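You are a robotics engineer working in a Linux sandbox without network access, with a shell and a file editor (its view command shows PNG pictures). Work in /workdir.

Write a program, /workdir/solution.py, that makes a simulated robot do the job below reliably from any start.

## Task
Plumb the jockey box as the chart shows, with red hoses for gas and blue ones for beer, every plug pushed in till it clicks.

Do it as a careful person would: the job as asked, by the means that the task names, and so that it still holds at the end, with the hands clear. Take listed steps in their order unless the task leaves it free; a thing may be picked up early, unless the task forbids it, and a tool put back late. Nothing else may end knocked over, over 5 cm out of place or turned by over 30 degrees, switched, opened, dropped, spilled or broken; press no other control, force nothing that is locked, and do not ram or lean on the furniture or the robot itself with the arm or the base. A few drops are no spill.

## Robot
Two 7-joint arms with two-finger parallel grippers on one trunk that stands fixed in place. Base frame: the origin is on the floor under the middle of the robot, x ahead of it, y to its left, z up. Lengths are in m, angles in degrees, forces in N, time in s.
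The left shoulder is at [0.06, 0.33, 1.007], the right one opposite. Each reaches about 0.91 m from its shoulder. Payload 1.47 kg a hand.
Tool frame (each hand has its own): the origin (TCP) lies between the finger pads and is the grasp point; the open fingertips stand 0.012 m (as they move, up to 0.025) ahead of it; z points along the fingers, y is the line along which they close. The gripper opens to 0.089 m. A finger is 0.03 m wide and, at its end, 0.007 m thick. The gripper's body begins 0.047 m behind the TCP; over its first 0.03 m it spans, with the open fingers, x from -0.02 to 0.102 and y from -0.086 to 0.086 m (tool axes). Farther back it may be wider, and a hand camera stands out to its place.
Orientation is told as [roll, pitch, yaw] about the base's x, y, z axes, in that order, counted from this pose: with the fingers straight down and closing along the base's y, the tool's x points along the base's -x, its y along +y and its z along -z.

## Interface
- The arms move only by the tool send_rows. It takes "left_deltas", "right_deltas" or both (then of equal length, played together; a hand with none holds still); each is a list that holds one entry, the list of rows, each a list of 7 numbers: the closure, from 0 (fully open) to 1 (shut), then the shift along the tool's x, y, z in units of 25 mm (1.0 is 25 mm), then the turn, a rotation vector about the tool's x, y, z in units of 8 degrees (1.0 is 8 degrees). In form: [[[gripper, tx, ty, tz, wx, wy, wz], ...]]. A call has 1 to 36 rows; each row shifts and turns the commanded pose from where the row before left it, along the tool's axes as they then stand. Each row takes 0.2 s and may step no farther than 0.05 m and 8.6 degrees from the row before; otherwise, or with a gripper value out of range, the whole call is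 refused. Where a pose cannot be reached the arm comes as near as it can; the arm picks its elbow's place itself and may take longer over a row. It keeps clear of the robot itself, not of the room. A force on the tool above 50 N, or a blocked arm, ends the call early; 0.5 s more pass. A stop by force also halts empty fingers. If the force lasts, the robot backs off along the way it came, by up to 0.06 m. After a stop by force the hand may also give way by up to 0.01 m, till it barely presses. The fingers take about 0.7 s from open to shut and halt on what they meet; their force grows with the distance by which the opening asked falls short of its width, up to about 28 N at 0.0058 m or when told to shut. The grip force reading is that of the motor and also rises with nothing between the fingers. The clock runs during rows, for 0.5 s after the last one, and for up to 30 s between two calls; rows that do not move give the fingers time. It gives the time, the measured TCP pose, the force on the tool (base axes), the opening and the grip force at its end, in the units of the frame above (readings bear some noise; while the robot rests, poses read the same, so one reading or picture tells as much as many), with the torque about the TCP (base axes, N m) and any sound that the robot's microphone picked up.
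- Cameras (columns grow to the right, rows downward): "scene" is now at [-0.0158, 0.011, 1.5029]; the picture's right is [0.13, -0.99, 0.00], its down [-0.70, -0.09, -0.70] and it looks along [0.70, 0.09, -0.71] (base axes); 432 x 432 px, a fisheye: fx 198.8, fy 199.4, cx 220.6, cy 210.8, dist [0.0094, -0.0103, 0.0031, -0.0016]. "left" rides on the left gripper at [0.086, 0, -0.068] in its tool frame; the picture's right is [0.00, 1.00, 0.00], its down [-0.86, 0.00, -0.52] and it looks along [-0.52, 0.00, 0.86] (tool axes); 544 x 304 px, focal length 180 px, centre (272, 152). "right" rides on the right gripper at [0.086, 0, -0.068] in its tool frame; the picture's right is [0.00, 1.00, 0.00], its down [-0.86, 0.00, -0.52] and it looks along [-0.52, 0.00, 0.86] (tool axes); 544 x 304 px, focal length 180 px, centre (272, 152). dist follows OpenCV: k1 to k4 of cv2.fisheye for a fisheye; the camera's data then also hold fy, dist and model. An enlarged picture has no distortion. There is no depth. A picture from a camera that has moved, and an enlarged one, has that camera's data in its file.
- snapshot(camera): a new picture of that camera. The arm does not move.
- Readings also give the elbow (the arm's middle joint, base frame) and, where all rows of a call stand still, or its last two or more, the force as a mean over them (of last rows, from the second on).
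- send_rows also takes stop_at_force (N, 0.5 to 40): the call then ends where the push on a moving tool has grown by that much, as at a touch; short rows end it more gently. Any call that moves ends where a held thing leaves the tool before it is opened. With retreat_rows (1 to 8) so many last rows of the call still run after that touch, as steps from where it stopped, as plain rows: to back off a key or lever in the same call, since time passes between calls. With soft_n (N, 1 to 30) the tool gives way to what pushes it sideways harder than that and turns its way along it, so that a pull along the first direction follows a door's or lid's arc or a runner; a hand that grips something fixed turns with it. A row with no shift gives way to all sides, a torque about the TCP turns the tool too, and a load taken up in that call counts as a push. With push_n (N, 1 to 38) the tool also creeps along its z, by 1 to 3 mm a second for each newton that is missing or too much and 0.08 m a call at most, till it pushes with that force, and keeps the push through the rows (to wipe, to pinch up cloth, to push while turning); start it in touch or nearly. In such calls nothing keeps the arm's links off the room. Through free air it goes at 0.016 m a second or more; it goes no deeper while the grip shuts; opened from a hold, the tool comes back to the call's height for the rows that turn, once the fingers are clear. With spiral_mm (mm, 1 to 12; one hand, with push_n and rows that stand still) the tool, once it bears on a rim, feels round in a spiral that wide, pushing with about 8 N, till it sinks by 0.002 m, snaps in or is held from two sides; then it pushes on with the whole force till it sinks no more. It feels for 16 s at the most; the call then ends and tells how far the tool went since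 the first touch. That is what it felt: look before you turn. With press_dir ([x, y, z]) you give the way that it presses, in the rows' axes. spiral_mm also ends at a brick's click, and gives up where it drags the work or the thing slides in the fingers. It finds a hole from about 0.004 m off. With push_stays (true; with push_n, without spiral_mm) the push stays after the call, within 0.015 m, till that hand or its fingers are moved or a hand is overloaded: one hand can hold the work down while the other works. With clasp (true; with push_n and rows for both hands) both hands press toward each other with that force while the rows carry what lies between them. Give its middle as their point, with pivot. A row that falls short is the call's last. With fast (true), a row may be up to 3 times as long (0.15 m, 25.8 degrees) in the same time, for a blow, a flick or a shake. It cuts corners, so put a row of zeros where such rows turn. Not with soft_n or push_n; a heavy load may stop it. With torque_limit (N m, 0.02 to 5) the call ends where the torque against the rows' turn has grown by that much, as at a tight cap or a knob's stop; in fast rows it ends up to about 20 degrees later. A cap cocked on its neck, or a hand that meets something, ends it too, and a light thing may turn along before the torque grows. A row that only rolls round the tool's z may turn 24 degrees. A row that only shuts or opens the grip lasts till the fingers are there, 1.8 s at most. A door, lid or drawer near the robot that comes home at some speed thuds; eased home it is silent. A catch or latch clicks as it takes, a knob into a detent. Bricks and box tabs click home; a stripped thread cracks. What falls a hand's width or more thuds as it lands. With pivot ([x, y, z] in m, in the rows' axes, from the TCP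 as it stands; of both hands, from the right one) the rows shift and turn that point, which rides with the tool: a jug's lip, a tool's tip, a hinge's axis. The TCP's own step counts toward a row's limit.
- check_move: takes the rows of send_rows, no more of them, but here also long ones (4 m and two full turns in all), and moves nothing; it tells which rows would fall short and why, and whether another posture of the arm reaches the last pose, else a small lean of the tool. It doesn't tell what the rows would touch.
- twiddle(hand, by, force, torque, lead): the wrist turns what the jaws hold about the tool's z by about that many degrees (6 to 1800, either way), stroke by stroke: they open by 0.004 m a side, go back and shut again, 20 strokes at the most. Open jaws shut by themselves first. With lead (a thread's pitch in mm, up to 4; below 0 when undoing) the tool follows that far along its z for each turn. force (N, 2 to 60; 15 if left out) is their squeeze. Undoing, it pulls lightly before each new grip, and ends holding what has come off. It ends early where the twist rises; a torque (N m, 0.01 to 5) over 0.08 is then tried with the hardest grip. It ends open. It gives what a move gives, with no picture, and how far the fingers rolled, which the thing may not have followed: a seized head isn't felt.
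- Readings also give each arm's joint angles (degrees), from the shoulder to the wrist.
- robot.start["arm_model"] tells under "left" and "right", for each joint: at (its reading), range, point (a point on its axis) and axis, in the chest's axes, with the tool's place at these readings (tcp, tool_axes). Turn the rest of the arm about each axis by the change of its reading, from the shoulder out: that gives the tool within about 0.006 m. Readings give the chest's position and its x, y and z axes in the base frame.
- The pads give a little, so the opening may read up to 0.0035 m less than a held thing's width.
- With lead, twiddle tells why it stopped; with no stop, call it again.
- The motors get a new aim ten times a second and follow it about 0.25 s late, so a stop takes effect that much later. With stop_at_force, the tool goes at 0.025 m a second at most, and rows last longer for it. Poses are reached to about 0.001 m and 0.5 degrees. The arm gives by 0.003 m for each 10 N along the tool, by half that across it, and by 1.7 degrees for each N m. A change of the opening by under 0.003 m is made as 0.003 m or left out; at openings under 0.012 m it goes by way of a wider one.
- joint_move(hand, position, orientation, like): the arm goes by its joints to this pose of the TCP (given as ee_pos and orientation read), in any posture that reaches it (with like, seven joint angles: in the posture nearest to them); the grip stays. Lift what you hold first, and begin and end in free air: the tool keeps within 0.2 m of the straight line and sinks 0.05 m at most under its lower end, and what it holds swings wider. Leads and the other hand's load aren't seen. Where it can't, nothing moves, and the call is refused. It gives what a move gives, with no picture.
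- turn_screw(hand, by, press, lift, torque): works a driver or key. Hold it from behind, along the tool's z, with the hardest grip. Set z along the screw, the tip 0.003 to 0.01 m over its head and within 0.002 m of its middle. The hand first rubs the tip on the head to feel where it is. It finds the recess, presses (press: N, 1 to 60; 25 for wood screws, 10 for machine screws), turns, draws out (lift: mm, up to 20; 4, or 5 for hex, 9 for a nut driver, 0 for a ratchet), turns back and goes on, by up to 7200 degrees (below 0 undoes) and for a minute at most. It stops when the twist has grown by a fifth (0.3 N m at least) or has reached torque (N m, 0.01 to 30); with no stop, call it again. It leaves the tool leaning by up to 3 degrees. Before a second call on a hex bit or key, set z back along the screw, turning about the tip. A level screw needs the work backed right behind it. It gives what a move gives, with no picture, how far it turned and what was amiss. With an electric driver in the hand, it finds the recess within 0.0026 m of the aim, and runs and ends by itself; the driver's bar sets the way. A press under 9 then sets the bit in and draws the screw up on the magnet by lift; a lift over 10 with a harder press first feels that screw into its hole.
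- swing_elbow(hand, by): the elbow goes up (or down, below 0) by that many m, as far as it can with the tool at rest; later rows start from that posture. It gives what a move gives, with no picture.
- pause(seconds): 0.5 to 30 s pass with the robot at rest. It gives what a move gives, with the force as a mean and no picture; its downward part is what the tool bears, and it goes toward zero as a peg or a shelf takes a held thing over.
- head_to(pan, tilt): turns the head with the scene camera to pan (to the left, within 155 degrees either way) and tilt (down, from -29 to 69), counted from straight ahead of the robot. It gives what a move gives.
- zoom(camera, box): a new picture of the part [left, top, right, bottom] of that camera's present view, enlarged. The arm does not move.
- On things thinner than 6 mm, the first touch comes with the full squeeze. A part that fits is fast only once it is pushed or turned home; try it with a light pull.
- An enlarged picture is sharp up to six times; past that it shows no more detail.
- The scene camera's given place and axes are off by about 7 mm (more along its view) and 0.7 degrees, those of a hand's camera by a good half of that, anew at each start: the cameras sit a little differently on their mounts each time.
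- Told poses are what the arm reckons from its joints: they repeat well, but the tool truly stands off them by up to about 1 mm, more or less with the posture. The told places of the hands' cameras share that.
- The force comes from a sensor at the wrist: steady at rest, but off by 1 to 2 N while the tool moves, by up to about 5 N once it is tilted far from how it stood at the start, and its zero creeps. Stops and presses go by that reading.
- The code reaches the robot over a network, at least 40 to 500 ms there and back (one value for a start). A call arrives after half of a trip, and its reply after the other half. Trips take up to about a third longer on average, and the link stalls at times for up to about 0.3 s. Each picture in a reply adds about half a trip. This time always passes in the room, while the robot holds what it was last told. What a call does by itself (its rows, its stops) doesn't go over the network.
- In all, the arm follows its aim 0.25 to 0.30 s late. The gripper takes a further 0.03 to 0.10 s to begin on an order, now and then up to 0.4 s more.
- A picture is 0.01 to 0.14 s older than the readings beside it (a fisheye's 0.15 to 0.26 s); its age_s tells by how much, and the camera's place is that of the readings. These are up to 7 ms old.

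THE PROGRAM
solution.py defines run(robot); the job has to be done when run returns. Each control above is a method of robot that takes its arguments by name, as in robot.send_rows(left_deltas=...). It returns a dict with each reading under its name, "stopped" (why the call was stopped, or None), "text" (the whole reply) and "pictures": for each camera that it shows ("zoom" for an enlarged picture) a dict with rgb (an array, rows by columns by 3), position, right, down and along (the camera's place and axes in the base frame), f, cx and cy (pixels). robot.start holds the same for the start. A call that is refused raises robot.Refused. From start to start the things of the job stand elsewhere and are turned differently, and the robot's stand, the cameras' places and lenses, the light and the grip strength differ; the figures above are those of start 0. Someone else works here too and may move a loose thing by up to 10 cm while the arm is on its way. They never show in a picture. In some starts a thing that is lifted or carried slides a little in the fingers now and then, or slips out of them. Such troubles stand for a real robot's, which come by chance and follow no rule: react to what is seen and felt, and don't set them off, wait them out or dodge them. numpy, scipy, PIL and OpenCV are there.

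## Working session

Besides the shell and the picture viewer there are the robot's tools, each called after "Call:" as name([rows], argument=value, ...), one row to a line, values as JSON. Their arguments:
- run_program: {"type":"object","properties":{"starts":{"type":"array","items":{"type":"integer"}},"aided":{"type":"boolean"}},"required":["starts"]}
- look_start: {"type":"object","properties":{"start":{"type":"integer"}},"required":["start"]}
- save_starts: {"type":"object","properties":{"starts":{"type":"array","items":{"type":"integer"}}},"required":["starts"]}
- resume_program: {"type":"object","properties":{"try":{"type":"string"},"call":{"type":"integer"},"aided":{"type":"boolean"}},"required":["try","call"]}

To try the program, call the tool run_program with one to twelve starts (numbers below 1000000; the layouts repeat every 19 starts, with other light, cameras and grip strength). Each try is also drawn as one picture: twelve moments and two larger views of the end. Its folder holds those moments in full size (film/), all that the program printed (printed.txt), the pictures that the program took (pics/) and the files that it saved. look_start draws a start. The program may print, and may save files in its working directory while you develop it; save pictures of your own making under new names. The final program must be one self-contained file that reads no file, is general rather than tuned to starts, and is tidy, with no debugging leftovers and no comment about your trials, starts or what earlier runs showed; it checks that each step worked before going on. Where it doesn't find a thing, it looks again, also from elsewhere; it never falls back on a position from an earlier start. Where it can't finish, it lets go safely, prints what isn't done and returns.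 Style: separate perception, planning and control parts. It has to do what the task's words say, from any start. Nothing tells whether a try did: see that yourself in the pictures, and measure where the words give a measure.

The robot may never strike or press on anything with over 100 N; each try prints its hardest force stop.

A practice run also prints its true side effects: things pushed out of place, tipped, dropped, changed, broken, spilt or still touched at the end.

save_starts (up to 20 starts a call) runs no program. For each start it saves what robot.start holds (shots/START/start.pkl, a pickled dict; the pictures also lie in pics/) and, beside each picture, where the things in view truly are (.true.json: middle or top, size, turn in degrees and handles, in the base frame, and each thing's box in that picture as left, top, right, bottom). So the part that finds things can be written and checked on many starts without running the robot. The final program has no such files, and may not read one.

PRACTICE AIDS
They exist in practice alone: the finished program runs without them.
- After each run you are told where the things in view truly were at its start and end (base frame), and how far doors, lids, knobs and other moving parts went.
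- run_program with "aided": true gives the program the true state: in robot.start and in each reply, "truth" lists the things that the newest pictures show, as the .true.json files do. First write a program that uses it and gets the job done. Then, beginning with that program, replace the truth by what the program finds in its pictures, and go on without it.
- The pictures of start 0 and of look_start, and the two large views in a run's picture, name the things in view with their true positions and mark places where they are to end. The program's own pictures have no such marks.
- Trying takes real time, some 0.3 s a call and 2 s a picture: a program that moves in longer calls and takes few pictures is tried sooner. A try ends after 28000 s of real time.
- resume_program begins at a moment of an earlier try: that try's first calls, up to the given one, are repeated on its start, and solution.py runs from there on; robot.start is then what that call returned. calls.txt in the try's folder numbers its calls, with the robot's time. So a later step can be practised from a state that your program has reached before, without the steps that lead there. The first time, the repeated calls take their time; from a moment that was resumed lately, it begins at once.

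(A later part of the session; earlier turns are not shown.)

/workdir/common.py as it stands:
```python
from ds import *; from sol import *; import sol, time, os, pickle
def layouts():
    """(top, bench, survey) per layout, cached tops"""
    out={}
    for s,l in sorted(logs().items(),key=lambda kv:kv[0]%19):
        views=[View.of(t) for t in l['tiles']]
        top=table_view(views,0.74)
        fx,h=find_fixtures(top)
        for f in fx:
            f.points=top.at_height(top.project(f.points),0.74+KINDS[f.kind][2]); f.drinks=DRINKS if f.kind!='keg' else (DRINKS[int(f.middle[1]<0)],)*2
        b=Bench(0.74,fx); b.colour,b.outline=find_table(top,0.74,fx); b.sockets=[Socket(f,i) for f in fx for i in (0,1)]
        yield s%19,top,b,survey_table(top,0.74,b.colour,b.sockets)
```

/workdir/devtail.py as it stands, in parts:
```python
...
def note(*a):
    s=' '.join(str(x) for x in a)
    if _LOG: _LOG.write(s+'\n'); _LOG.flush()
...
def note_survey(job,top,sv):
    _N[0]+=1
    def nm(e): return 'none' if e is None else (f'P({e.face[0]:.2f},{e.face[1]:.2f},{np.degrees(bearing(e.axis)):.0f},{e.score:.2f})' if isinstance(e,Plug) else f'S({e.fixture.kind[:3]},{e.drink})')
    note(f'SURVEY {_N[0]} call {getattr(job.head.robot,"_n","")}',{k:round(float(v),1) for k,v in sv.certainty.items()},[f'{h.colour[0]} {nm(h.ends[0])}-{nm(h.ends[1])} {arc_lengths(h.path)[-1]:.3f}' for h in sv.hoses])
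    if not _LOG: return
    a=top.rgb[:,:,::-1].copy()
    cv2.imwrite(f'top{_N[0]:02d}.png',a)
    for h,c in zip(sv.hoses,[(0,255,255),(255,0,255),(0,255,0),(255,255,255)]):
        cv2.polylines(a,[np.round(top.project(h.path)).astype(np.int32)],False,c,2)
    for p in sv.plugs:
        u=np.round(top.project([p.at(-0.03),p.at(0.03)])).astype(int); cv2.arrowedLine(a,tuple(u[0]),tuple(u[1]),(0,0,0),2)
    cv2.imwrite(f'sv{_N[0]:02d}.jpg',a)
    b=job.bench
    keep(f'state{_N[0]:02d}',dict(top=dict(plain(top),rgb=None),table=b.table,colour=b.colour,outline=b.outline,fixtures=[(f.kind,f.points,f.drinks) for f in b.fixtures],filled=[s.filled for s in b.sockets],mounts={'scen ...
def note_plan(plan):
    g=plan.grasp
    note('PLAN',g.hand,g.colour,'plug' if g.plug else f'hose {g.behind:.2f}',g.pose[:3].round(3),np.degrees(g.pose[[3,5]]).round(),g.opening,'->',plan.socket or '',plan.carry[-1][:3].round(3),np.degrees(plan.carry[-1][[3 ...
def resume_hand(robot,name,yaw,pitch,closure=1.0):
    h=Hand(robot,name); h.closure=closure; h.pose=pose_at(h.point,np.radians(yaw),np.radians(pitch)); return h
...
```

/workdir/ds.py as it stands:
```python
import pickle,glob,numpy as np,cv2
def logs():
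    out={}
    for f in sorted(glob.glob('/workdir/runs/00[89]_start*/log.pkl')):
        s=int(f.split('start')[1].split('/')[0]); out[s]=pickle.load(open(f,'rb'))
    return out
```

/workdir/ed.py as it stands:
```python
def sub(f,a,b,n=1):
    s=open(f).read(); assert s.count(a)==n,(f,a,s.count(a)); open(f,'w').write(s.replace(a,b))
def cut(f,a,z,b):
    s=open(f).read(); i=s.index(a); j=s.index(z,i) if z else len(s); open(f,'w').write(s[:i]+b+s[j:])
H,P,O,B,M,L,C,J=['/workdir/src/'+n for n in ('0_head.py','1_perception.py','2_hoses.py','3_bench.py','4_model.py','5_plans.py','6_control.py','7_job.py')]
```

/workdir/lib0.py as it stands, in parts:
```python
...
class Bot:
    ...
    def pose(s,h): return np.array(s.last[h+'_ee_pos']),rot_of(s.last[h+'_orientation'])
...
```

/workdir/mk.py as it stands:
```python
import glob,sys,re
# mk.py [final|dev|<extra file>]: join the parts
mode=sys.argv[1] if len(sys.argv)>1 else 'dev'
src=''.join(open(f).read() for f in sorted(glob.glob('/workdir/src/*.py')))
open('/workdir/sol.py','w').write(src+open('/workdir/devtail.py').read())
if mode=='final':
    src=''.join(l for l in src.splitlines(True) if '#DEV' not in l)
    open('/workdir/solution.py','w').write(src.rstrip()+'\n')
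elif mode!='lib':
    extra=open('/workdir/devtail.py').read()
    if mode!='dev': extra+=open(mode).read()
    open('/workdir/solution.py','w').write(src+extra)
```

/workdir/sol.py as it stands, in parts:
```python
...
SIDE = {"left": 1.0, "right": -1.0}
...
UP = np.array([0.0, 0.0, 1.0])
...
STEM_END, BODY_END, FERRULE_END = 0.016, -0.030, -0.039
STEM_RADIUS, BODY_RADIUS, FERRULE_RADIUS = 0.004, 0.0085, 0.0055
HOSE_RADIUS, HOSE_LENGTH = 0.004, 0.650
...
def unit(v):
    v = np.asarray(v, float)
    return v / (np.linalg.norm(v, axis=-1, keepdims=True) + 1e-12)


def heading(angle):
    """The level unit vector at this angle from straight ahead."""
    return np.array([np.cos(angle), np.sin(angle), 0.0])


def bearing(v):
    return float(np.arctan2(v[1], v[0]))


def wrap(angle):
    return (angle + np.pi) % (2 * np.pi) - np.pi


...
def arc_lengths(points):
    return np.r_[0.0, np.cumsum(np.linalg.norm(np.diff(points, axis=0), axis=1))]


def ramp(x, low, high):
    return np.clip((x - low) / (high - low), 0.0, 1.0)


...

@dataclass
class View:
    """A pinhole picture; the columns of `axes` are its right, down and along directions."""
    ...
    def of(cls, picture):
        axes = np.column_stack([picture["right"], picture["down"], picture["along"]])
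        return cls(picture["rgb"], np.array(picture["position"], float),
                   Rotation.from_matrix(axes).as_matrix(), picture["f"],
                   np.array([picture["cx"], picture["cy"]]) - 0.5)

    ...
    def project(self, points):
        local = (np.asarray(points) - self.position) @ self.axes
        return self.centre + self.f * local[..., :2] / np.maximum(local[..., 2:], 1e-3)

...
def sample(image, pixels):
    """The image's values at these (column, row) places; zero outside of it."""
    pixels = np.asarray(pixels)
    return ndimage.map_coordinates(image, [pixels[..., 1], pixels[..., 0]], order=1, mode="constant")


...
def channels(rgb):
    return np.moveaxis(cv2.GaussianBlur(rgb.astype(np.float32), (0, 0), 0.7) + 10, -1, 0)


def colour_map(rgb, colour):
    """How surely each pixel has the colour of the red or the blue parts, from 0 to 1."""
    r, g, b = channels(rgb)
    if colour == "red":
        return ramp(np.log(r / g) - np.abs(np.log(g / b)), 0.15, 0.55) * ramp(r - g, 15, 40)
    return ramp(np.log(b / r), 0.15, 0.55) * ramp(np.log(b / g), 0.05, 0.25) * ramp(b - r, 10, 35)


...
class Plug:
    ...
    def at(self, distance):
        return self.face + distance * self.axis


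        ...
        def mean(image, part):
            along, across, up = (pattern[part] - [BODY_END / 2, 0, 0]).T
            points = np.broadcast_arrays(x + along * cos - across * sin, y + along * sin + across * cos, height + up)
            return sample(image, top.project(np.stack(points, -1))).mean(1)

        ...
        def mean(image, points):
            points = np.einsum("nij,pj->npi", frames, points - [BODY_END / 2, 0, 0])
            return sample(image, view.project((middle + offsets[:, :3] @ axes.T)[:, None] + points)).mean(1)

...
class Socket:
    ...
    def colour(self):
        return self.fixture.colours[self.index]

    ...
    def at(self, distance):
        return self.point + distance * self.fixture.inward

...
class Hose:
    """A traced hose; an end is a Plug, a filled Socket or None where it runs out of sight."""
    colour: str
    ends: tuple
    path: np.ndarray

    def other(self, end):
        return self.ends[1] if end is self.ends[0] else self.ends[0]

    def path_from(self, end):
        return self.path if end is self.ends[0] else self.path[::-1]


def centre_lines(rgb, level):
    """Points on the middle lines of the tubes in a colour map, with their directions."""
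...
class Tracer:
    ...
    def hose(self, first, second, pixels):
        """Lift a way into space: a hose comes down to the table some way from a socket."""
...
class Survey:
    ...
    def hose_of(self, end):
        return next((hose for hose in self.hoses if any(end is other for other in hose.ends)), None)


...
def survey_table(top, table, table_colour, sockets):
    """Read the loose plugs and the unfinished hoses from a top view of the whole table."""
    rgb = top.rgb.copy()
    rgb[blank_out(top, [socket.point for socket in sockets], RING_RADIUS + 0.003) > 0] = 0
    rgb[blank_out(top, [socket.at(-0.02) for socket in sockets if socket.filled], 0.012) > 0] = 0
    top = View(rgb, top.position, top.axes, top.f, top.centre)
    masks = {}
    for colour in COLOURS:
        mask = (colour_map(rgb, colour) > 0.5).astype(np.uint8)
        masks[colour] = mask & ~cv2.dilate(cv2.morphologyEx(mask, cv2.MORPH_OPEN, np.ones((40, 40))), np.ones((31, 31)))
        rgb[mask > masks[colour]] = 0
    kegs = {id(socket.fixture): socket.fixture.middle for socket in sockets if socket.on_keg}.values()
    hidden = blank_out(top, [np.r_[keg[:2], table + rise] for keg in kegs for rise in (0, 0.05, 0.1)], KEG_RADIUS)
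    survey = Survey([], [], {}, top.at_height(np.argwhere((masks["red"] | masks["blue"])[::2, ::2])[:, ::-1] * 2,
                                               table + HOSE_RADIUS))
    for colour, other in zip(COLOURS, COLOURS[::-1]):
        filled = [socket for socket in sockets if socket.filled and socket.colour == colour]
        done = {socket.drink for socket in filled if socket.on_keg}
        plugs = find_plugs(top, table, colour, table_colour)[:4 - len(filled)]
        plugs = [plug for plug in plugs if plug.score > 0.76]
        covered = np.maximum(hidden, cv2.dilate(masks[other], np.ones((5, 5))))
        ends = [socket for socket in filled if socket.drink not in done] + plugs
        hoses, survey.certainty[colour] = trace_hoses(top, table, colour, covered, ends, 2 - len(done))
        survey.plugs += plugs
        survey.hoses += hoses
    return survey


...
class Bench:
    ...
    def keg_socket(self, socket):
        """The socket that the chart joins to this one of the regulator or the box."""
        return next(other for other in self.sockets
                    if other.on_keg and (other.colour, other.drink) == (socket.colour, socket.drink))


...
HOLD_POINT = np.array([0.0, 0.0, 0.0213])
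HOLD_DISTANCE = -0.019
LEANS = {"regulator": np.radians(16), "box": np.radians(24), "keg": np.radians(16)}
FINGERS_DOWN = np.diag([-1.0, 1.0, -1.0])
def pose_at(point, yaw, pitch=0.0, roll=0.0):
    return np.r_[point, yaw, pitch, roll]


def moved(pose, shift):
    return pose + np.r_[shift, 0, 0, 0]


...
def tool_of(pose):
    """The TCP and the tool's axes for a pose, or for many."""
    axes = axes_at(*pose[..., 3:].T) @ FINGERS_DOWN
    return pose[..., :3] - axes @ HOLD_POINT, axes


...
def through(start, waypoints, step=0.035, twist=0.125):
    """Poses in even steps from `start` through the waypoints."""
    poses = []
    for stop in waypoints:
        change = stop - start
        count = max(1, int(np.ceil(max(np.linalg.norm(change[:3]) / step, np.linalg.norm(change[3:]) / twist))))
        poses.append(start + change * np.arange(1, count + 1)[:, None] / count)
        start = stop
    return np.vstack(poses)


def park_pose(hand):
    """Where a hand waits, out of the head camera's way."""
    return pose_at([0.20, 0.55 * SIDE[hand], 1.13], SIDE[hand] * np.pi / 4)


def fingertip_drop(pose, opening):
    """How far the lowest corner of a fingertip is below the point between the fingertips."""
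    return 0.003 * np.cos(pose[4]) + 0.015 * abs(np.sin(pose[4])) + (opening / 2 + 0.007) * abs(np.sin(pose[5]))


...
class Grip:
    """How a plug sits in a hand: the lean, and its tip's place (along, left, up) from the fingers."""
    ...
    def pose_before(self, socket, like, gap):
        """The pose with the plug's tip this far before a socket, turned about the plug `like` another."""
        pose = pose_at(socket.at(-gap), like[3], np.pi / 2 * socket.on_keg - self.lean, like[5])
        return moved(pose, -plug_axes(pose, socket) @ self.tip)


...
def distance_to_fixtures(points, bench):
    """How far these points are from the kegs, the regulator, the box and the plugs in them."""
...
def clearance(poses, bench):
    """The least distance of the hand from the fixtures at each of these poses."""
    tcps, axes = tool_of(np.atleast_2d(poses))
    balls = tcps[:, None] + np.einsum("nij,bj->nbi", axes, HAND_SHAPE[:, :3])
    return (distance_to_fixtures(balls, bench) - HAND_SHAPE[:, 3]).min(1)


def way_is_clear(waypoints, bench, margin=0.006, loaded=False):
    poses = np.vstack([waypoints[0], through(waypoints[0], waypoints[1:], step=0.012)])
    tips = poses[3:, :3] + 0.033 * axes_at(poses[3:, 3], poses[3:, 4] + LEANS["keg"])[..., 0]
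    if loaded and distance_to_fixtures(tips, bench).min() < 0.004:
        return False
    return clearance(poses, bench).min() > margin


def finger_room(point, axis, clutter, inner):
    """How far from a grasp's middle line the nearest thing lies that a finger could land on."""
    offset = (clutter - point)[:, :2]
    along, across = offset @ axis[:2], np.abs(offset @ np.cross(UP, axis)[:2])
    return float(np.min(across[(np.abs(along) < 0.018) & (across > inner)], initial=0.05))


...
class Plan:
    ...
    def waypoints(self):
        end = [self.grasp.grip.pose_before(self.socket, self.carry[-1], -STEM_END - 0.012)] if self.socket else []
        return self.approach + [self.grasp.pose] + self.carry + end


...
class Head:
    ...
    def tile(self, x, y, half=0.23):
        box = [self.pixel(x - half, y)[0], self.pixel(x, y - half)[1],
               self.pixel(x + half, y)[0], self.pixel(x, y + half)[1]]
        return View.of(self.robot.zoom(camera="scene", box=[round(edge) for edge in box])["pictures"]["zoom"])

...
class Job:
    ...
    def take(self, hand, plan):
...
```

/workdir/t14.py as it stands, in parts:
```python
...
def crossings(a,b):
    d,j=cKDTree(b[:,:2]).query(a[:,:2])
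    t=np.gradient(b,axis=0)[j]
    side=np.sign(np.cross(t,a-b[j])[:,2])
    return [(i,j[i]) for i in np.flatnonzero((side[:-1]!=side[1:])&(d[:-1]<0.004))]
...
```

View /workdir/v/a.png

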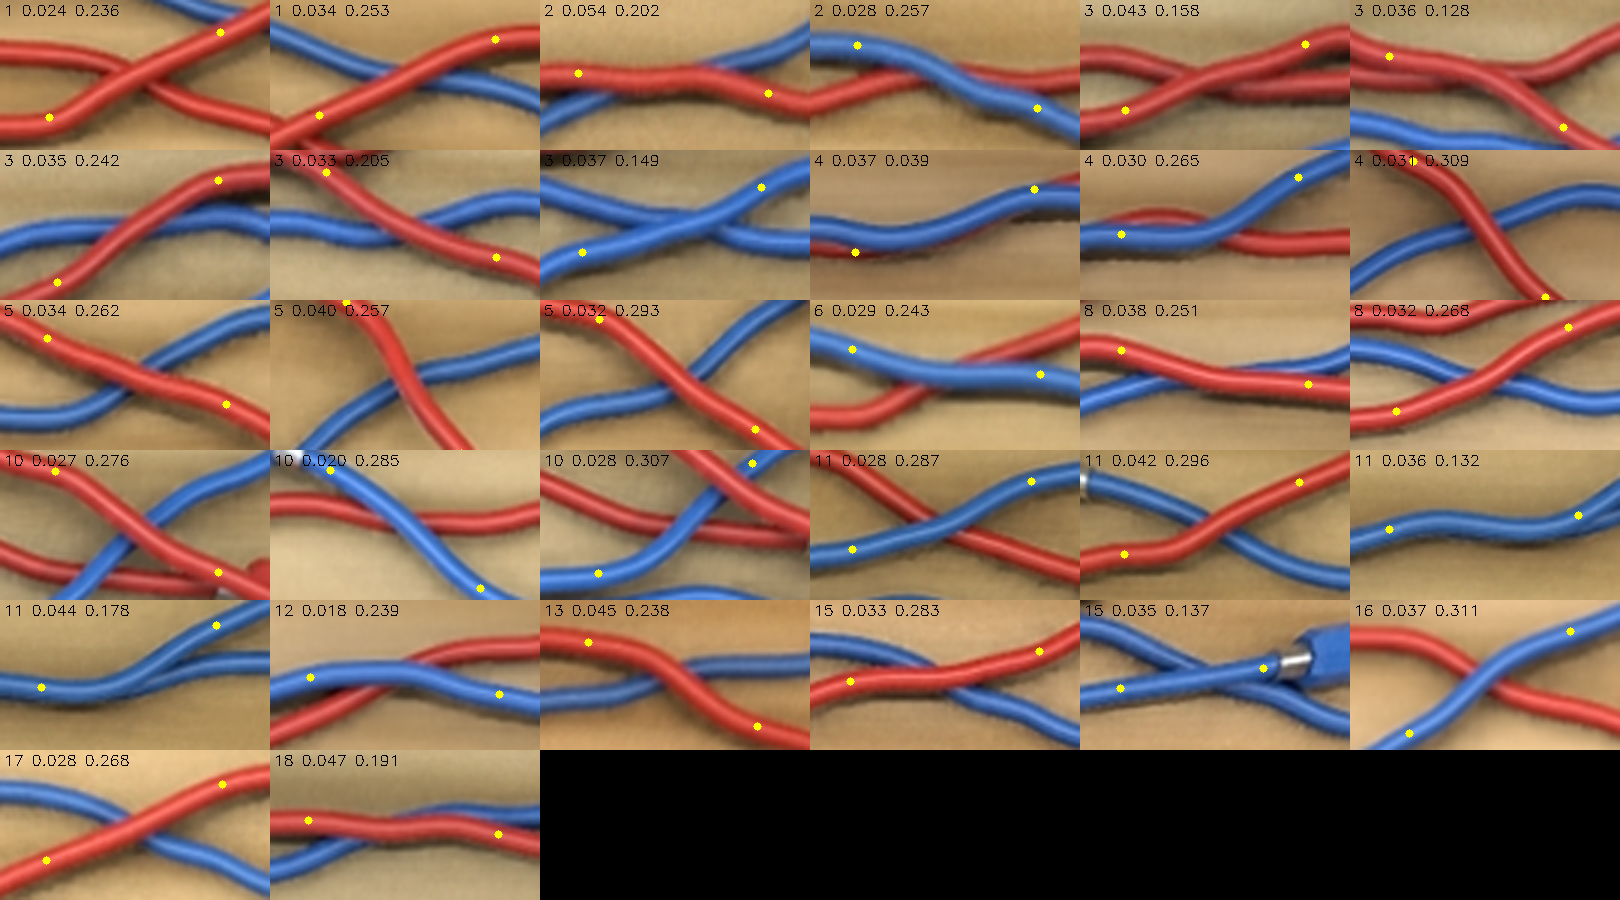

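```bash
cd /workdir && cp -r src src_v1 && python - <<'E'
from ed import *
# ---- perception: which hose lies on which
sub(O,'''    """A traced hose; an end is a Plug, a filled Socket or None where it runs out of sight."""
    colour: str
    ends: tuple
    path: np.ndarray
''','''    """A traced hose; an end is a Plug, a filled Socket or None where it runs out of sight.

    Its burden says how much of the other unfinished hoses would come up with it.
    """
    colour: str
    ends: tuple
    path: np.ndarray
    burden: float = 0.0

    @property
    def anchor(self):
        return next((end for end in self.ends if isinstance(end, Socket)), None)
''')
sub(O,'''@dataclass
class Survey:''','''def crossings(first, second):
    """Where two paths cross, as pairs of indices."""
    distances, nearest = cKDTree(second[:, :2]).query(first[:, :2])
    sides = np.sign(np.cross(np.gradient(second, axis=0)[nearest], first - second[nearest])[:, 2])
    return [(i, nearest[i]) for i in np.flatnonzero((sides[:-1] != sides[1:]) & (distances[:-1] < 0.004))]


def interruption(top, hose, index):
    """How much a hose's looks change about this point of its path; the upper of two runs on evenly."""
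    pixels = top.project(hose.path[max(index - 7, 0):index + 8])
    corner = np.maximum(pixels.min(0).astype(int) - 12, 0)
    patch, pixels = top.rgb[corner[1]:corner[1] + 60, corner[0]:corner[0] + 60], pixels - corner
    layers = list(np.log(channels(patch))) + [colour_map(patch, hose.colour)]
    run = np.linspace(-1, 1, len(pixels))[:, None, None]
    across = unit(pixels[-1] - pixels[0])[::-1] * [-1, 1]
    scores = []
    for tilt, bow in itertools.product(np.linspace(-2, 2, 5), repeat=2):
        points = pixels[:, None] + across * (tilt * run + bow * (0.5 - run ** 2) + np.arange(-2.5, 3)[:, None])
        values = np.array([sample(layer, points) for layer in layers])
        scores.append(values[:3].std(1).mean() + 0.2 * (1 - values[3].mean()))
    return min(scores)


def weigh_burdens(top, hoses):
    """Charge each hose with those that cross over it; one that ends nearby would just slide off."""
    for pair in itertools.combinations(hoses, 2):
        for indices in crossings(pair[0].path, pair[1].path):
            (upper, index), (lower, _) = sorted(zip(pair, indices), key=lambda part: interruption(top, *part))
            run = arc_lengths(upper.path)
            lower.burden += ramp(min(run[index], run[-1] - run[index]), -0.03, 0.22)


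@dataclass
class Survey:''')
sub(O,'''        survey.hoses += hoses
    return survey''','''        survey.hoses += hoses
    weigh_burdens(top, survey.hoses)
    return survey''')
# ---- model
sub(M,'''    """Poses in even steps from `start` through the waypoints."""
    poses = []
    for stop in waypoints:
        change = stop - start
        count = max(1, int(np.ceil(max(np.linalg.norm(change[:3]) / step, np.linalg.norm(change[3:]) / twist))))
        poses.append(start + change * np.arange(1, count + 1)[:, None] / count)
        start = stop
    return np.vstack(poses)
''','''    """Poses (or pairs of them) in even steps from `start` through the waypoints."""
    poses = []
    for stop in waypoints:
        change = stop - start
        sizes = np.linalg.norm(change.reshape(-1, 2, 3), axis=-1) / [step, twist]
        count = max(1, int(np.ceil(sizes.max())))
        poses += [start + change * number / count for number in range(1, count + 1)]
        start = stop
    return np.array(poses)


def shoulder_of(hand):
    return np.array([0.06, 0.33 * SIDE[hand], 1.007])


def stretch(point, hand):
    """How far a point lies from this hand's shoulder, seen from above."""
    return np.linalg.norm(np.asarray(point)[..., :2] - shoulder_of(hand)[:2], axis=-1)


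def extension(pose, hand):
    """How far the wrist is from the shoulder at this pose; the arm is straight at 0.65."""
    tcp, axes = tool_of(pose)
    x, y, z = (tcp - shoulder_of(hand)) @ axes
    return float(np.hypot(np.hypot(x, y) - 0.076, z - 0.247))
''')
E
cat > t15.py <<'E'
import re,glob
from sol import *
rows=[]
for f in glob.glob('runs/022_*/log.txt'):
    for l in open(f):
        m=re.match(r'   t[\d.]+ ([lr]) (\[.*?\]) (\[.*?\]) .* q(\[.*?\])',l)
        if m:
            p,o,q=map(eval,m.groups()[1:]); h={'l':'left','r':'right'}[m[1]]
            ax=Rotation.from_euler('xyz',o,degrees=True).as_matrix()@FINGERS_DOWN
            x,y,z=(np.array(p)-ax@HOLD_POINT-shoulder_of(h))@ax
            rows.append((np.hypot(np.hypot(x,y)-0.076,z-0.247),q[3]))
r=np.array(rows)
for lo in np.arange(0.1,0.66,0.04):
    s=r[(r[:,0]>lo)&(r[:,0]<=lo+0.04)]
    if len(s): print(round(lo,2),len(s),s[:,1].min(),s[:,1].max())
E
python mk.py lib; python t15.py
```

```text
0.18 8 161.0 162.0
0.22 26 150.0 160.0
0.26 57 139.0 155.0
0.3 114 134.0 148.0
0.34 156 125.0 140.0
0.38 188 116.0 131.0
0.42 249 107.0 123.0
0.46 65 98.0 113.0
0.5 67 85.0 102.0
0.54 30 78.0 90.0
0.58 5 58.0 75.0
```

```bash
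cd /workdir && cat > src/5_plans.py <<'E'


# ---- Taking hold ---------------------------------------------------------------------

CRUISE_HEIGHT = 0.32
HOVER_HEIGHT = 0.05
CARRY_HEIGHT = 0.22
LOOK_GAP = 0.04
TAUT = 0.57
PLUG_OPENINGS = (0.032, 0.027, 0.023)
HOSE_OPENINGS = (0.026, 0.018)


@dataclass(eq=False)
class Grasp:
    """A way to take a plug, or (with no plug) to take its hose `behind` the plug."""
    hand: str
    colour: str
    pose: np.ndarray
    opening: float
    plug: Plug = None
    behind: float = 0.0
    cost: float = 0.0
    approach: list = None

    @property
    def hover(self):
        return moved(self.pose, HOVER_HEIGHT * UP)

    @property
    def grip(self):
        return Grip.at(self.pose, fingertip_drop(self.pose, self.opening))


def yaws_for(direction, hand):
    """The yaws with this bearing that the hand's wrist may be able to take."""
    yaws = direction + 2 * np.pi * np.array([-1, 0, 1])
    return [yaw for yaw in yaws if -60 < SIDE[hand] * np.degrees(yaw) < 320]


def aloft(pose, hand, bench):
    """The pose above this one from which the hand travels, drawn in where the arm is short."""
    shoulder = shoulder_of(hand)[:2]
    reach = np.clip(stretch(pose, hand), 0.26, 0.55)
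    return pose_at(np.r_[shoulder + reach * unit(pose[:2] - shoulder), bench.table + CRUISE_HEIGHT], pose[3], -0.15)


def has_approach(grasp, bench):
    """Find a way from the waiting place to just over a grasp; False if the hand has no room there."""
    if grasp.approach is None:
        top = aloft(grasp.pose, grasp.hand, bench)
        ways = ([moved(top, [-back, 0, 0]), moved(grasp.hover, [-back / 3, 0, 0.04]), grasp.hover] for back in (0, 0.05, 0.1))
        grasp.approach = next((way for way in ways if way_is_clear([park_pose(grasp.hand)] + way + [grasp.pose], bench)), [])
    return bool(grasp.approach)


def opening_for(room, openings):
    """The widest of these openings that keeps the fingers off what lies `room` from the middle."""
    return next((opening for opening in openings if opening / 2 + 0.008 < room), None)


def clutter_round(plug, survey):
    """All that lies on the table but the plug itself."""
    offset = survey.clutter - plug.face
    along, across = offset @ plug.axis, offset @ np.cross(UP, plug.axis)
    own = (np.abs(across) < 0.016) & (along > BODY_END - 0.012) & (along < 0.012)
    others = [other.at(run) for other in survey.plugs if other is not plug for run in np.arange(BODY_END, STEM_END, 0.003)]
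    paths = [hose.path for hose in survey.hoses if hose is not survey.hose_of(plug)]
    return np.vstack([survey.clutter[~own], np.reshape(others, (-1, 3))] + paths)


def plug_grasps(plug, leans, survey, bench, hands=HANDS):
    """The ways to take a plug straight from the table, the best first."""
    if not isinstance(plug, Plug) or bench.inside(plug.at(HOLD_DISTANCE)) < 0.012:
        return []
    point = plug.at(HOLD_DISTANCE)
    widest = opening_for(finger_room(point, plug.axis, clutter_round(plug, survey), 0.0), PLUG_OPENINGS)
    if widest is None:
        return []
    ways = [(0.0, widest), (-0.16, min(widest, 0.027)), (0.16, min(widest, 0.027))]
    grasps = [Grasp(hand, plug.colour, pose_at(point, yaw, -lean, roll), opening, plug,
                    cost=10 * (PLUG_OPENINGS[0] - opening) + abs(roll) + 0.5 * abs(lean - leans[0])
                    + max(stretch(point, hand) - 0.5, 0) + 0.1 * abs(SIDE[hand] * yaw - np.pi / 2))
              for hand in hands for yaw in yaws_for(bearing(plug.axis), hand) for lean in leans for roll, opening in ways]
    grasps = [grasp for grasp in grasps if extension(grasp.pose, grasp.hand) < 0.63 and has_approach(grasp, bench)]
    return sorted(grasps, key=lambda grasp: grasp.cost)


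def hose_grasps(hose, end, survey, bench):
    """The ways to take a hose near one end, for a plug that cannot be taken where it lies."""
    path = hose.path_from(end)
    run = arc_lengths(path)
    unseen = 0.0 if end is not None else max(HOSE_LENGTH - run[-1], 0)
    others = np.vstack([survey.clutter[cKDTree(path[:, :2]).query(survey.clutter[:, :2])[0] > 0.008]]
                       + [other.path for other in survey.hoses if other is not hose])
    grasps = []
    for distance in np.arange(0.025, min(run[-1], HOSE_LENGTH - unseen - 0.25) - 0.02, 0.015):
        ahead, point, back = (path[np.searchsorted(run, distance + shift)] for shift in (-0.015, 0, 0.015))
        axis = heading(bearing(ahead - back))
        opening = opening_for(finger_room(point, axis, others, 0.0), HOSE_OPENINGS)
        if opening is None or bench.inside(point) < 0.02:
            continue
        behind = distance + unseen + HOLD_DISTANCE - FERRULE_END
        grasps += [Grasp(hand, hose.colour, pose_at(point, yaw), opening, None, behind,
                         0.2 + 2 * behind + 5 * (HOSE_OPENINGS[0] - opening) + max(stretch(point, hand) - 0.5, 0))
                   for hand in HANDS for yaw in yaws_for(bearing(axis), hand) if 0.17 < stretch(point, hand) < 0.72]
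    return grasps


# ---- Carrying ------------------------------------------------------------------------

@dataclass(eq=False)
class Errand:
    """One hand's part of a plan: take hold, lift (in step with the other hand, if that has a
    part too), and carry to a socket or to a place on the table."""
    grasp: Grasp
    lift: list
    carry: list
    socket: Socket = None

    @property
    def waypoints(self):
        end = [self.grasp.grip.pose_before(self.socket, self.carry[-1], -STEM_END - 0.008)] if self.socket else []
        return self.grasp.approach + [self.grasp.pose] + self.lift + self.carry + end


def lifted(grasp, rise, back):
    """The pose to which a hand rises from a grasp, drawing back along the hose and coming upright."""
    away = np.tan(grasp.pose[5]) * heading(grasp.pose[3] - np.pi / 2)
    return pose_at(grasp.pose[:3] + rise * (UP + 2 * away) - back * heading(grasp.pose[3]), *grasp.pose[3:5])


def has_room_at(socket, grip, like, hand, bench):
    way = [grip.pose_before(socket, like, gap) for gap in (LOOK_GAP, -STEM_END)]
    return extension(way[1], hand) < 0.615 and way_is_clear(way, bench)


def ways_to_panel(start, grip, hand, socket, bench):
    """Ways to a socket of the regulator or the box, the plainest first."""
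    for roll in sorted(np.linspace(-0.9, 0.9, 13), key=abs):
        like = pose_at(socket.point, bearing(socket.fixture.back), 0, roll)
        if abs(like[3] - start[3]) < np.radians(280) and has_room_at(socket, grip, like, hand, bench):
            staged = moved(grip.pose_before(socket, like, LOOK_GAP + 0.025), 0.02 * UP)
            for share, back in ((0.7, 0.02), (0.7, 0.07), (0.2, 0.07), (0.2, 0.14)):
                middle = moved(start + share * (staged - start), [-back, 0, 0.02])
                yield [middle, staged, grip.pose_before(socket, like, LOOK_GAP)]


def ways_to_keg(start, grip, hand, socket, bench):
    """Ways to a socket on a keg; the hand tips over while it points across, where the wrist turns freely."""
    for angle in (120, 105, 135, 90, 150, 160, 170, 75, 185):
        like = pose_at(socket.point, SIDE[hand] * np.radians(angle))
        if has_room_at(socket, grip, like, hand, bench):
            over = grip.pose_before(socket, like, LOOK_GAP)
            for back in (0.08, 0.15):
                middle = pose_at(over[:3] + [-back, 0, 0.03], SIDE[hand] * np.radians(min(angle, 120)), 0.75 * over[4])
                yield [middle, moved(over, [-0.02, 0, 0.03]), over]


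def way_to(socket, start, grip, hand, bench, tether=None):
    """The best clear way to a socket that leaves slack in a hose tied at `tether`; None if there is none."""
    ways = (ways_to_keg if socket.on_keg else ways_to_panel)(start, grip, hand, socket, bench)
    return next((way for way in ways if is_slack([start] + way, tether) and way_is_clear([start] + way, bench, loaded=True)), None)


def is_slack(way, tether):
    if tether is None:
        return True
    spans = [np.linalg.norm(pose[:3] - tether) for pose in way]
    return max(spans) <= max(spans[0], TAUT)


def tether_of(hose):
    return hose.anchor and hose.anchor.at(FERRULE_END)


def lifting_ways(grasps, sockets, bench):
    """Ways on which both hands raise a hose clear of the table and bring it before its sockets."""
    side, (panel, keg) = SIDE[grasps[1].hand], (socket.point for socket in sockets)
    waiting = np.array([keg[0] - 0.19, panel[1] + side * min(side * (keg[1] - panel[1]) + 0.1, 0.42), bench.table + CARRY_HEIGHT])
    ends = [pose_at(point, SIDE[grasp.hand] * np.pi / 2, grasp.pose[4])
            for grasp, point in zip(grasps, (waiting - [0, 0.5 * side, 0], waiting))]
    firsts = [lifted(grasp, 0.05, 0.02) for grasp in grasps]
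    middle = np.mean(firsts, 0)[:3]
    share = min(0.56 / np.linalg.norm(firsts[0][:3] - firsts[1][:3]), 1)
    for back in (0.0, 0.04, 0.08):
        highs = [np.r_[np.maximum(middle + share * (first[:3] - middle) - [back, 0, 0], [0.28, -1, waiting[2]]), first[3:]]
                 for first in firsts]
        ways = [list(way) for way in zip(firsts, highs, ends)]
        if all(way_is_clear([grasp.pose] + way, bench, loaded=True) for grasp, way in zip(grasps, ways)):
            yield ways


def two_handed_plans(hose, panel, survey, bench):
    """Plans that take a hose by both its plugs and connect it, first at the panel, then at the keg."""
    sockets = (panel, bench.keg_socket(panel))
    hands = HANDS[::-1] if sockets[1].point[1] > panel.point[1] else HANDS
    if not all(isinstance(end, Plug) for end in hose.ends):
        return
    plugs = sorted(hose.ends, key=lambda plug: SIDE[hands[1]] * plug.face[1])
    if abs(plugs[0].face[1] - plugs[1].face[1]) < 0.26:
        return
    choices = [plug_grasps(plug, LEANS[socket.fixture.kind], survey, bench, [hand])
               for plug, socket, hand in zip(plugs, sockets, hands)]
    for grasps in sorted(itertools.product(*choices), key=lambda pair: pair[0].cost + pair[1].cost):
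        for lifts in itertools.islice(lifting_ways(grasps, sockets, bench), 1):
            carries = [way_to(socket, lift[-1], grasp.grip, grasp.hand, bench, tether) for grasp, lift, socket, tether
                       in zip(grasps, lifts, sockets, (lifts[1][-1][:3], panel.at(FERRULE_END)))]
            if all(carries):
                yield [Errand(*parts) for parts in zip(grasps, lifts, carries, sockets)]


def one_handed_plans(hose, end, socket, survey, bench):
    """Plans that take one plug and push it into this socket."""
    for grasp in plug_grasps(end, LEANS[socket.fixture.kind], survey, bench):
        lift = lifted(grasp, 0.12 if socket.on_keg else 0.06, 0.025)
        way = way_to(socket, lift, grasp.grip, grasp.hand, bench, tether_of(hose))
        if way and way_is_clear([grasp.pose, lift], bench):
            yield [Errand(grasp, [lift], way, socket)]


# ---- Moving a plug to a better place -------------------------------------------------

def taking_costs(points, yaw, hand, bench):
    """How hard it would be for this hand to take a plug that lies at these points with this yaw."""
    reach = stretch(points, hand)
    poses = np.column_stack([points, np.tile([yaw, -LEANS["box"][0], 0], (len(points), 1))])
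    return (3 * np.maximum(reach - 0.55, 0) + 3 * np.maximum(0.24 - reach, 0) + 10 * np.maximum(0.035 - clearance(poses, bench), 0)
            + 2 * max(abs(wrap(SIDE[hand] * yaw - np.radians(110))) - np.radians(110), 0))


def resting_places(grasp, start, path, tether, taker, survey, bench):
    """Poses in which to lay down the end of a hose that runs along `path`, so that `taker` can take its plug.

    A hose stays as it was laid if it was pulled there; pushed back along itself, it bulges and springs.
    """
    run = arc_lengths(path)
    grid = np.array(list(itertools.product(np.arange(0.25, 0.7, 0.02), np.arange(-0.6, 0.61, 0.02), [bench.table + BODY_RADIUS])))
    inside = np.array([bench.inside(point) for point in grid])
    free = (distance_to_fixtures(grid, bench) > 0.05) & (inside > 0.05) & (np.linalg.norm(grid - path[0], axis=1) > 0.04)
    if tether is not None:
        free &= np.linalg.norm(grid - tether, axis=1) < TAUT - 0.02
    grid, inside = grid[free], inside[free]
    others = survey.clutter[cKDTree(path[run < grasp.behind + 0.15, :2]).query(survey.clutter[:, :2])[0] > 0.015]
    tree, places = cKDTree(np.vstack([others, [[0, 0, 0]]])[:, :2]), []
    for yaw in start[3] + np.radians([0, -20, 20, -40, 40, -65, 65, -95, 95, -130, 130, -165, 165]):
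        if not -25 < SIDE[grasp.hand] * np.degrees(yaw) < 320:
            continue
        axis = heading(yaw)
        room = np.min([tree.query((grid + along * axis)[:, :2])[0] for along in (-0.025, 0, 0.025)], axis=0)
        holds = grid - grasp.behind * axis
        travel = np.linalg.norm((holds - start[:3])[:, :2], axis=1)
        roots = path[np.minimum(np.searchsorted(run, grasp.behind + 0.2 + travel), len(path) - 1)]
        slack = np.linalg.norm(start[:3] - roots, axis=1) - np.linalg.norm(holds - roots, axis=1)
        costs = (0.6 * travel + 0.05 * abs(yaw - start[3]) + 0.3 * (1 - unit(holds - roots) @ axis)
                 + (2.0 if tether is None else 0.5) * np.maximum(slack - 0.02, 0)
                 + 8 * np.maximum(0.04 - room, 0) + 2 * np.maximum(0.09 - inside, 0)
                 + 2 * np.maximum(stretch(holds, grasp.hand) - 0.6, 0) + taking_costs(grid, yaw, taker, bench))
        places += [(costs[i], pose_at(holds[i], yaw, grasp.pose[4])) for i in np.argsort(costs)[:4] if bench.inside(holds[i]) > 0.02]
    return [place for _, place in sorted(places, key=lambda place: place[0])]


def ways_down(grasp, start, height, places, tether, bench):
    """Clear ways from `start` to these places; the last stretch lays the dangling end out."""
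    for place in places:
        way = [moved(place, height * UP + 0.5 * grasp.behind * heading(place[3])), moved(place, 0.012 * UP)]
        if is_slack([start] + way, tether) and way_is_clear([start] + way, bench, loaded=True):
            yield way


def shifting_plans(hose, end, taker, survey, bench):
    """Plans that move a plug to where `taker` can take it from, the best first."""
    grasps = plug_grasps(end, [np.radians(10)], survey, bench) + hose_grasps(hose, end, survey, bench)
    for grasp in sorted(grasps, key=lambda grasp: grasp.cost):
        rise = 0.04 + min(grasp.behind, 0.15)
        lift, tether = lifted(grasp, rise, 0.015 + 0.3 * grasp.behind), tether_of(hose)
        if has_approach(grasp, bench) and way_is_clear([grasp.pose, lift], bench):
            places = resting_places(grasp, grasp.pose, hose.path_from(end), tether, taker, survey, bench)
            for way in itertools.islice(ways_down(grasp, lift, rise, places, tether, bench), 2):
                yield [Errand(grasp, [lift], way)]


# ---- What to do next -----------------------------------------------------------------

def open_panels(hose, bench):
    """The sockets of the regulator or the box that a loose hose could go to."""
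    return [socket for socket in bench.sockets if socket.colour == hose.colour and not socket.on_keg and not socket.filled]


def hindrance(panel, bench):
    """How many free sockets a hose from this socket to its keg would hang in front of."""
    low, high = sorted([panel.point[1], bench.keg_socket(panel).point[1]])
    return sum(low < other.point[1] < high for other in bench.sockets if not other.on_keg and not other.filled)


def hand_on_side(point, other):
    return HANDS[int(point[1] < other[1])]


def finishing_plans(hose, survey, bench):
    """Plans for the free end of a hose that is plugged in at a panel."""
    end, socket = hose.other(hose.anchor), bench.keg_socket(hose.anchor)
    yield from one_handed_plans(hose, end, socket, survey, bench)
    yield from shifting_plans(hose, end, hand_on_side(socket.point, hose.anchor.point), survey, bench)


def freeing_plans(hose, survey, bench):
    """Plans that move a plug of a loose hose which the hand on its side cannot take."""
    for end in hose.ends:
        path = hose.path_from(end)
        taker = hand_on_side(path[0], path[-1])
        if not plug_grasps(end, LEANS["box"], survey, bench, [taker]):
            yield from shifting_plans(hose, end, taker, survey, bench)


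def starting_plans(hose, survey, bench):
    """Plans that plug in one end of a loose hose."""
    for end, panel in itertools.product(hose.ends, open_panels(hose, bench)):
        yield from one_handed_plans(hose, end, panel, survey, bench)


def plans(survey, bench):
    """Every plan worth trying, the best first.

    Hoses are finished one by one: the uppermost first, so that no other comes up with it, and
    those before the rest that leave the free sockets open and lie nearest to the fixtures.
    """
    options = []
    for hose in survey.hoses:
        if hose.anchor:
            options.append((2 * hose.burden - 2, finishing_plans(hose, survey, bench)))
            continue
        cost, panels = 4 * hose.burden - 2 * hose.path[:, 0].mean(), open_panels(hose, bench)
        options += [(cost + 0.4 * hindrance(panel, bench), two_handed_plans(hose, panel, survey, bench)) for panel in panels]
        options += [(cost + 1.2, freeing_plans(hose, survey, bench)), (cost + 8, starting_plans(hose, survey, bench))]
    for _, some in sorted(options, key=lambda option: option[0]):
        yield from itertools.islice(some, 8)

E
python - <<'E'
from ed import *
sub(M,'LEANS = {"regulator": np.radians(16), "box": np.radians(24), "keg": np.radians(16)}','LEANS = {"regulator": np.radians([16, 25]), "box": np.radians([24]), "keg": np.radians([16])}')
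sub(M,'def way_is_clear(waypoints, bench, margin=0.006, loaded=False):','def way_is_clear(waypoints, bench, margin=0.004, loaded=False):')
sub(M,'poses[3:, 4] + LEANS["keg"])','poses[3:, 4] + LEANS["keg"][0])')
sub('/workdir/devtail.py','''def note_plan(plan):
    g=plan.grasp
    note('PLAN',g.hand,g.colour,'plug' if g.plug else f'hose {g.behind:.2f}',g.pose[:3].round(3),np.degrees(g.pose[[3,5]]).round(),g.opening,'->',plan.socket or '',plan.carry[-1][:3].round(3),np.degrees(plan.carry[-1][[3,5]]).round())
''','''def plan_text(plan):
    out=[]
    for e in plan:
        g=e.grasp; d=np.degrees
        out.append(f"{g.hand[0].upper()} {g.colour[0]}{'' if g.plug else f' hose{g.behind:.2f}'}({g.pose[0]:.2f},{g.pose[1]:.2f},{d(g.pose[3]):.0f}"+(f",r{d(g.pose[5]):.0f}" if g.pose[5] else '')+f") o{g.opening*1000:.0f} -> "
          +(f"{e.socket.fixture.kind[:3]}-{e.socket.drink}@{d(e.carry[-1][3 if e.socket.on_keg else 5]):.0f}" if e.socket else f"({e.carry[-1][0]:.2f},{e.carry[-1][1]:.2f},{d(e.carry[-1][3]):.0f})"))
    return ' & '.join(out)
def note_plan(plan):
    note('PLAN',plan_text(plan))
''')
sub('/workdir/devtail.py',"{arc_lengths(h.path)[-1]:.3f}'","{arc_lengths(h.path)[-1]:.3f} b{h.burden:.1f}'")
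E
cat > t16.py <<'E'
from common import *
import sys
# play the planner through, assuming every plan works
for k,top,b,sv in layouts():
    if len(sys.argv)>1 and str(k) not in sys.argv[1:]: continue
    print('==',k,[f'{h.colour[0]}{h.burden:.1f}' for h in sv.hoses])
    while sv.hoses:
        t0=time.time(); P=next(plans(sv,b),None)
        if P is None: print('   none'); break
        print('  ',plan_text(P),f'{time.time()-t0:.0f}s')
        if len(P)<2: break
        h=sv.hose_of(P[0].grasp.plug)
        for e in P: e.socket.filled=True
        sv.hoses.remove(h); sv.plugs=[p for p in sv.plugs if p not in h.ends]
        mine=np.vstack([h.path]+[[p.at(r)] for p in h.ends for r in np.arange(-0.04,0.016,0.002)])
        rest=[x.path for x in sv.hoses]+[[p.at(r)] for p in sv.plugs for r in np.arange(-0.04,0.016,0.002)]
        d=cKDTree(mine[:,:2]).query(sv.clutter[:,:2])[0]; e=cKDTree(np.vstack(rest+[[[9,9,9]]])[:,:2]).query(sv.clutter[:,:2])[0]
        sv.clutter=sv.clutter[(d>0.016)|(e<np.maximum(d,0.004))]
        for x in sv.hoses: x.burden=0
        weigh_burdens(top,sv.hoses)
E
python mk.py lib; time python t16.py
```

```text
== 0 ['r0.0', 'r0.0', 'b0.0', 'b0.0']
   L b(0.49,0.43,91) o32 -> box-cider@-0 & R b(0.49,-0.25,-90) o32 -> keg-cider@-120 0s
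   L r(0.54,0.43,89) o32 -> reg-cider@-0 & R r(0.52,-0.25,-92) o32 -> keg-cider@-150 0s
   L r hose0.23(0.65,0.01,271) o26 -> (0.57,0.02,271) 0s
== 1 ['r0.0', 'r1.0', 'b0.0', 'b1.0']
   L r hose0.15(0.43,0.33,79) o26 -> (0.42,0.33,119) 0s
== 2 ['r0.7', 'r0.0', 'b0.0', 'b0.5']
   R r(0.43,-0.30,-86) o32 -> reg-stout@-0 & L r(0.38,0.36,95) o32 -> keg-stout@120 0s
   L b(0.36,0.25,91) o32 -> box-cider@-0 & R b(0.37,-0.42,-89) o32 -> keg-cider@-120 0s
   R b(0.50,-0.47,-93) o32 -> box-stout@-0 & L b(0.53,0.18,82) o32 -> keg-stout@150 0s
   L r(0.49,0.37,92) o32 -> reg-cider@-17 & R r(0.50,-0.30,-83) o32 -> keg-cider@-150 0s
== 3 ['r0.0', 'r1.3', 'b0.0', 'b2.8']
   L b(0.38,0.18,102) o32 -> box-cider@-0 & R b(0.51,-0.50,-78) o32 -> keg-cider@-120 0s
   R r hose0.39(0.44,-0.01,-76) o26 -> (0.45,-0.01,-96) 0s
== 4 ['r2.0', 'r0.0', 'b0.4', 'b0.0']
   R r(0.21,-0.37,-131) o32 -> reg-stout@-0 & L r(0.31,0.26,101) o32 -> keg-stout@120 0s
   L b(0.27,0.16,74) o32 -> box-cider@-0 & R b(0.28,-0.51,-92) o32 -> keg-cider@-120 0s
   L b hose0.08(0.43,0.04,71) o26 -> (0.36,0.03,111) 0s
== 5 ['r0.0', 'r0.0', 'b1.0', 'b1.2']
   R r hose0.08(0.32,-0.23,-170) o26 -> (0.41,-0.27,-105) 0s
== 6 ['r0.0', 'r0.4', 'b0.0', 'b0.0']
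   L b(0.50,0.21,88) o27 -> box-cider@-0 & R b(0.44,-0.46,-94) o32 -> keg-cider@-120 0s
   R r(0.53,-0.30,-84) o32 -> reg-stout@-0 & L r(0.46,0.37,97) o32 -> keg-stout@120 0s
   L r(0.39,0.36,96) o32 -> reg-cider@-0 & R r(0.42,-0.31,-97) o32 -> keg-cider@-150 0s
   L b hose0.17(0.54,0.01,78) o26 -> (0.47,-0.00,98) 0s
== 7 ['r0.0', 'r0.0', 'b0.0', 'b0.0']
   L b(0.51,0.38,92) o32 -> box-cider@-0 & R b(0.52,-0.29,-89) o32 -> keg-cider@-120 0s
   R r(0.55,-0.20,-90) o32 -> reg-stout@26 & L r(0.55,0.47,91,r-9) o27 -> keg-stout@120 0s
   R b(0.47,-0.33,-84) o32 -> box-stout@-0 & L b(0.41,0.34,96) o32 -> keg-stout@150 0s
   L r(0.48,0.49,91) o32 -> reg-cider@-0 & R r(0.49,-0.18,-89) o32 -> keg-cider@-150 0s
== 8 ['r0.0', 'r0.0', 'b1.3', 'b0.0']
   R r(0.40,-0.37,-90) o32 -> reg-stout@-0 & L r(0.39,0.31,91) o32 -> keg-stout@120 0s
   L b(0.25,0.26,93) o32 -> box-cider@-0 & R b(0.29,-0.42,-87) o32 -> keg-cider@-120 0s
   L r hose0.17(0.38,-0.05,276) o26 -> (0.29,-0.06,276) 0s
== 9 ['r0.0', 'r0.0', 'b0.0', 'b0.0']
   L b(0.34,0.24,95) o32 -> box-cider@-0 & R b(0.39,-0.43,-84,r9) o27 -> keg-cider@-120 0s
   R r(0.32,-0.32,-89) o32 -> reg-stout@-0 & L r(0.30,0.35,92) o32 -> keg-stout@120 0s
   R b(0.23,-0.47,-93) o32 -> box-stout@-0 & L b(0.26,0.20,87) o32 -> keg-stout@160 0s
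   L r hose0.33(0.41,0.01,283) o26 -> (0.39,0.01,263) 0s
== 10 ['r0.0', 'r1.3', 'b0.0', 'b0.4']
   L b(0.26,0.25,92) o32 -> box-cider@-0 & R b(0.28,-0.43,-89) o32 -> keg-cider@-120 0s
   L r hose0.21(0.41,0.11,87) o26 -> (0.37,0.12,107) 0s
== 11 ['r1.0', 'r0.0', 'b1.0', 'b2.0']
   R r hose0.04(0.39,-0.25,-94) o26 -> (0.29,-0.44,-94) 0s
== 12 ['r0.0', 'r1.0', 'b0.0', 'b0.0']
   L b(0.48,0.44,90) o32 -> box-cider@-0 & R b(0.48,-0.22,-91) o32 -> keg-cider@-120 0s
   R b(0.37,-0.28,-85) o32 -> box-stout@-0 & L b(0.42,0.38,95) o32 -> keg-stout@120 0s
   R r(0.44,-0.31,-84) o32 -> reg-stout@17 & L r(0.36,0.35,97) o32 -> keg-stout@120 0s
   R r(0.57,-0.13,-97,r9) o27 -> (0.51,-0.14,-97) 0s
== 13 ['r0.0', 'r0.0', 'b0.9', 'b0.0']
   R r(0.34,-0.32,-89) o23 -> reg-stout@-0 & L r(0.33,0.35,91) o32 -> keg-stout@120 0s
   L b(0.26,0.14,94) o32 -> box-cider@-0 & R b(0.31,-0.53,-86) o32 -> keg-cider@-120 0s
   R r hose0.23(0.44,-0.02,-272) o26 -> (0.36,-0.03,-252) 0s
== 14 ['r0.0', 'r0.0', 'b0.0', 'b0.0']
   L b(0.32,0.25,93) o32 -> box-cider@-0 & R b(0.35,-0.43,-87) o32 -> keg-cider@-120 0s
   R r(0.38,-0.28,-90) o32 -> reg-stout@9 & L r(0.37,0.40,91) o32 -> keg-stout@120 0s
   L r hose0.08(0.48,0.33,75) o26 -> (0.44,0.33,95) 1s
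== 15 ['r0.0', 'r0.0', 'b0.0', 'b1.2']
   R r(0.45,-0.31,-92,r9) o27 -> reg-stout@-0 & L r(0.48,0.35,89,r-9) o27 -> keg-stout@120 0s
   R r hose0.08(0.40,-0.29,-97) o26 -> (0.41,-0.43,-77) 0s
== 16 ['r1.0', 'r0.0', 'b0.0', 'b0.0']
   L b(0.39,0.34,78) o32 -> box-cider@-0 & R b(0.44,-0.29,-93) o32 -> keg-cider@-120 0s
   R r(0.38,-0.24,-93) o32 -> reg-stout@9 & L r(0.48,0.42,82) o32 -> keg-stout@120 0s
   R b(0.48,-0.39,-90) o32 -> box-stout@-0 & L b(0.48,0.28,91) o32 -> keg-stout@150 0s
   L r hose0.06(0.53,0.32,77) o26 -> (0.48,0.32,97) 0s
== 17 ['r0.0', 'r0.0', 'b0.0', 'b1.0']
   R r(0.44,-0.17,-85) o23 -> reg-stout@9 & L r(0.38,0.50,86) o32 -> keg-stout@120 0s
   L b(0.41,0.36,92) o32 -> box-cider@-0 & R b(0.36,-0.31,-92) o32 -> keg-cider@-120 0s
   R b(0.29,-0.38,-92) o32 -> box-stout@-0 & L b(0.32,0.29,88) o32 -> keg-stout@150 0s
   R r hose0.13(0.47,-0.15,-88) o26 -> (0.43,-0.13,-108) 0s
== 18 ['r0.0', 'r0.0', 'b0.6', 'b0.0']
   L b(0.30,0.35,91) o32 -> box-cider@-0 & R b(0.30,-0.33,-90) o32 -> keg-cider@-120 0s
   R r hose0.10(0.42,-0.15,-105) o26 -> (0.32,-0.16,-105) 0s
real	0m28.023s
user	0m28.248s
sys	0m1.532s
```

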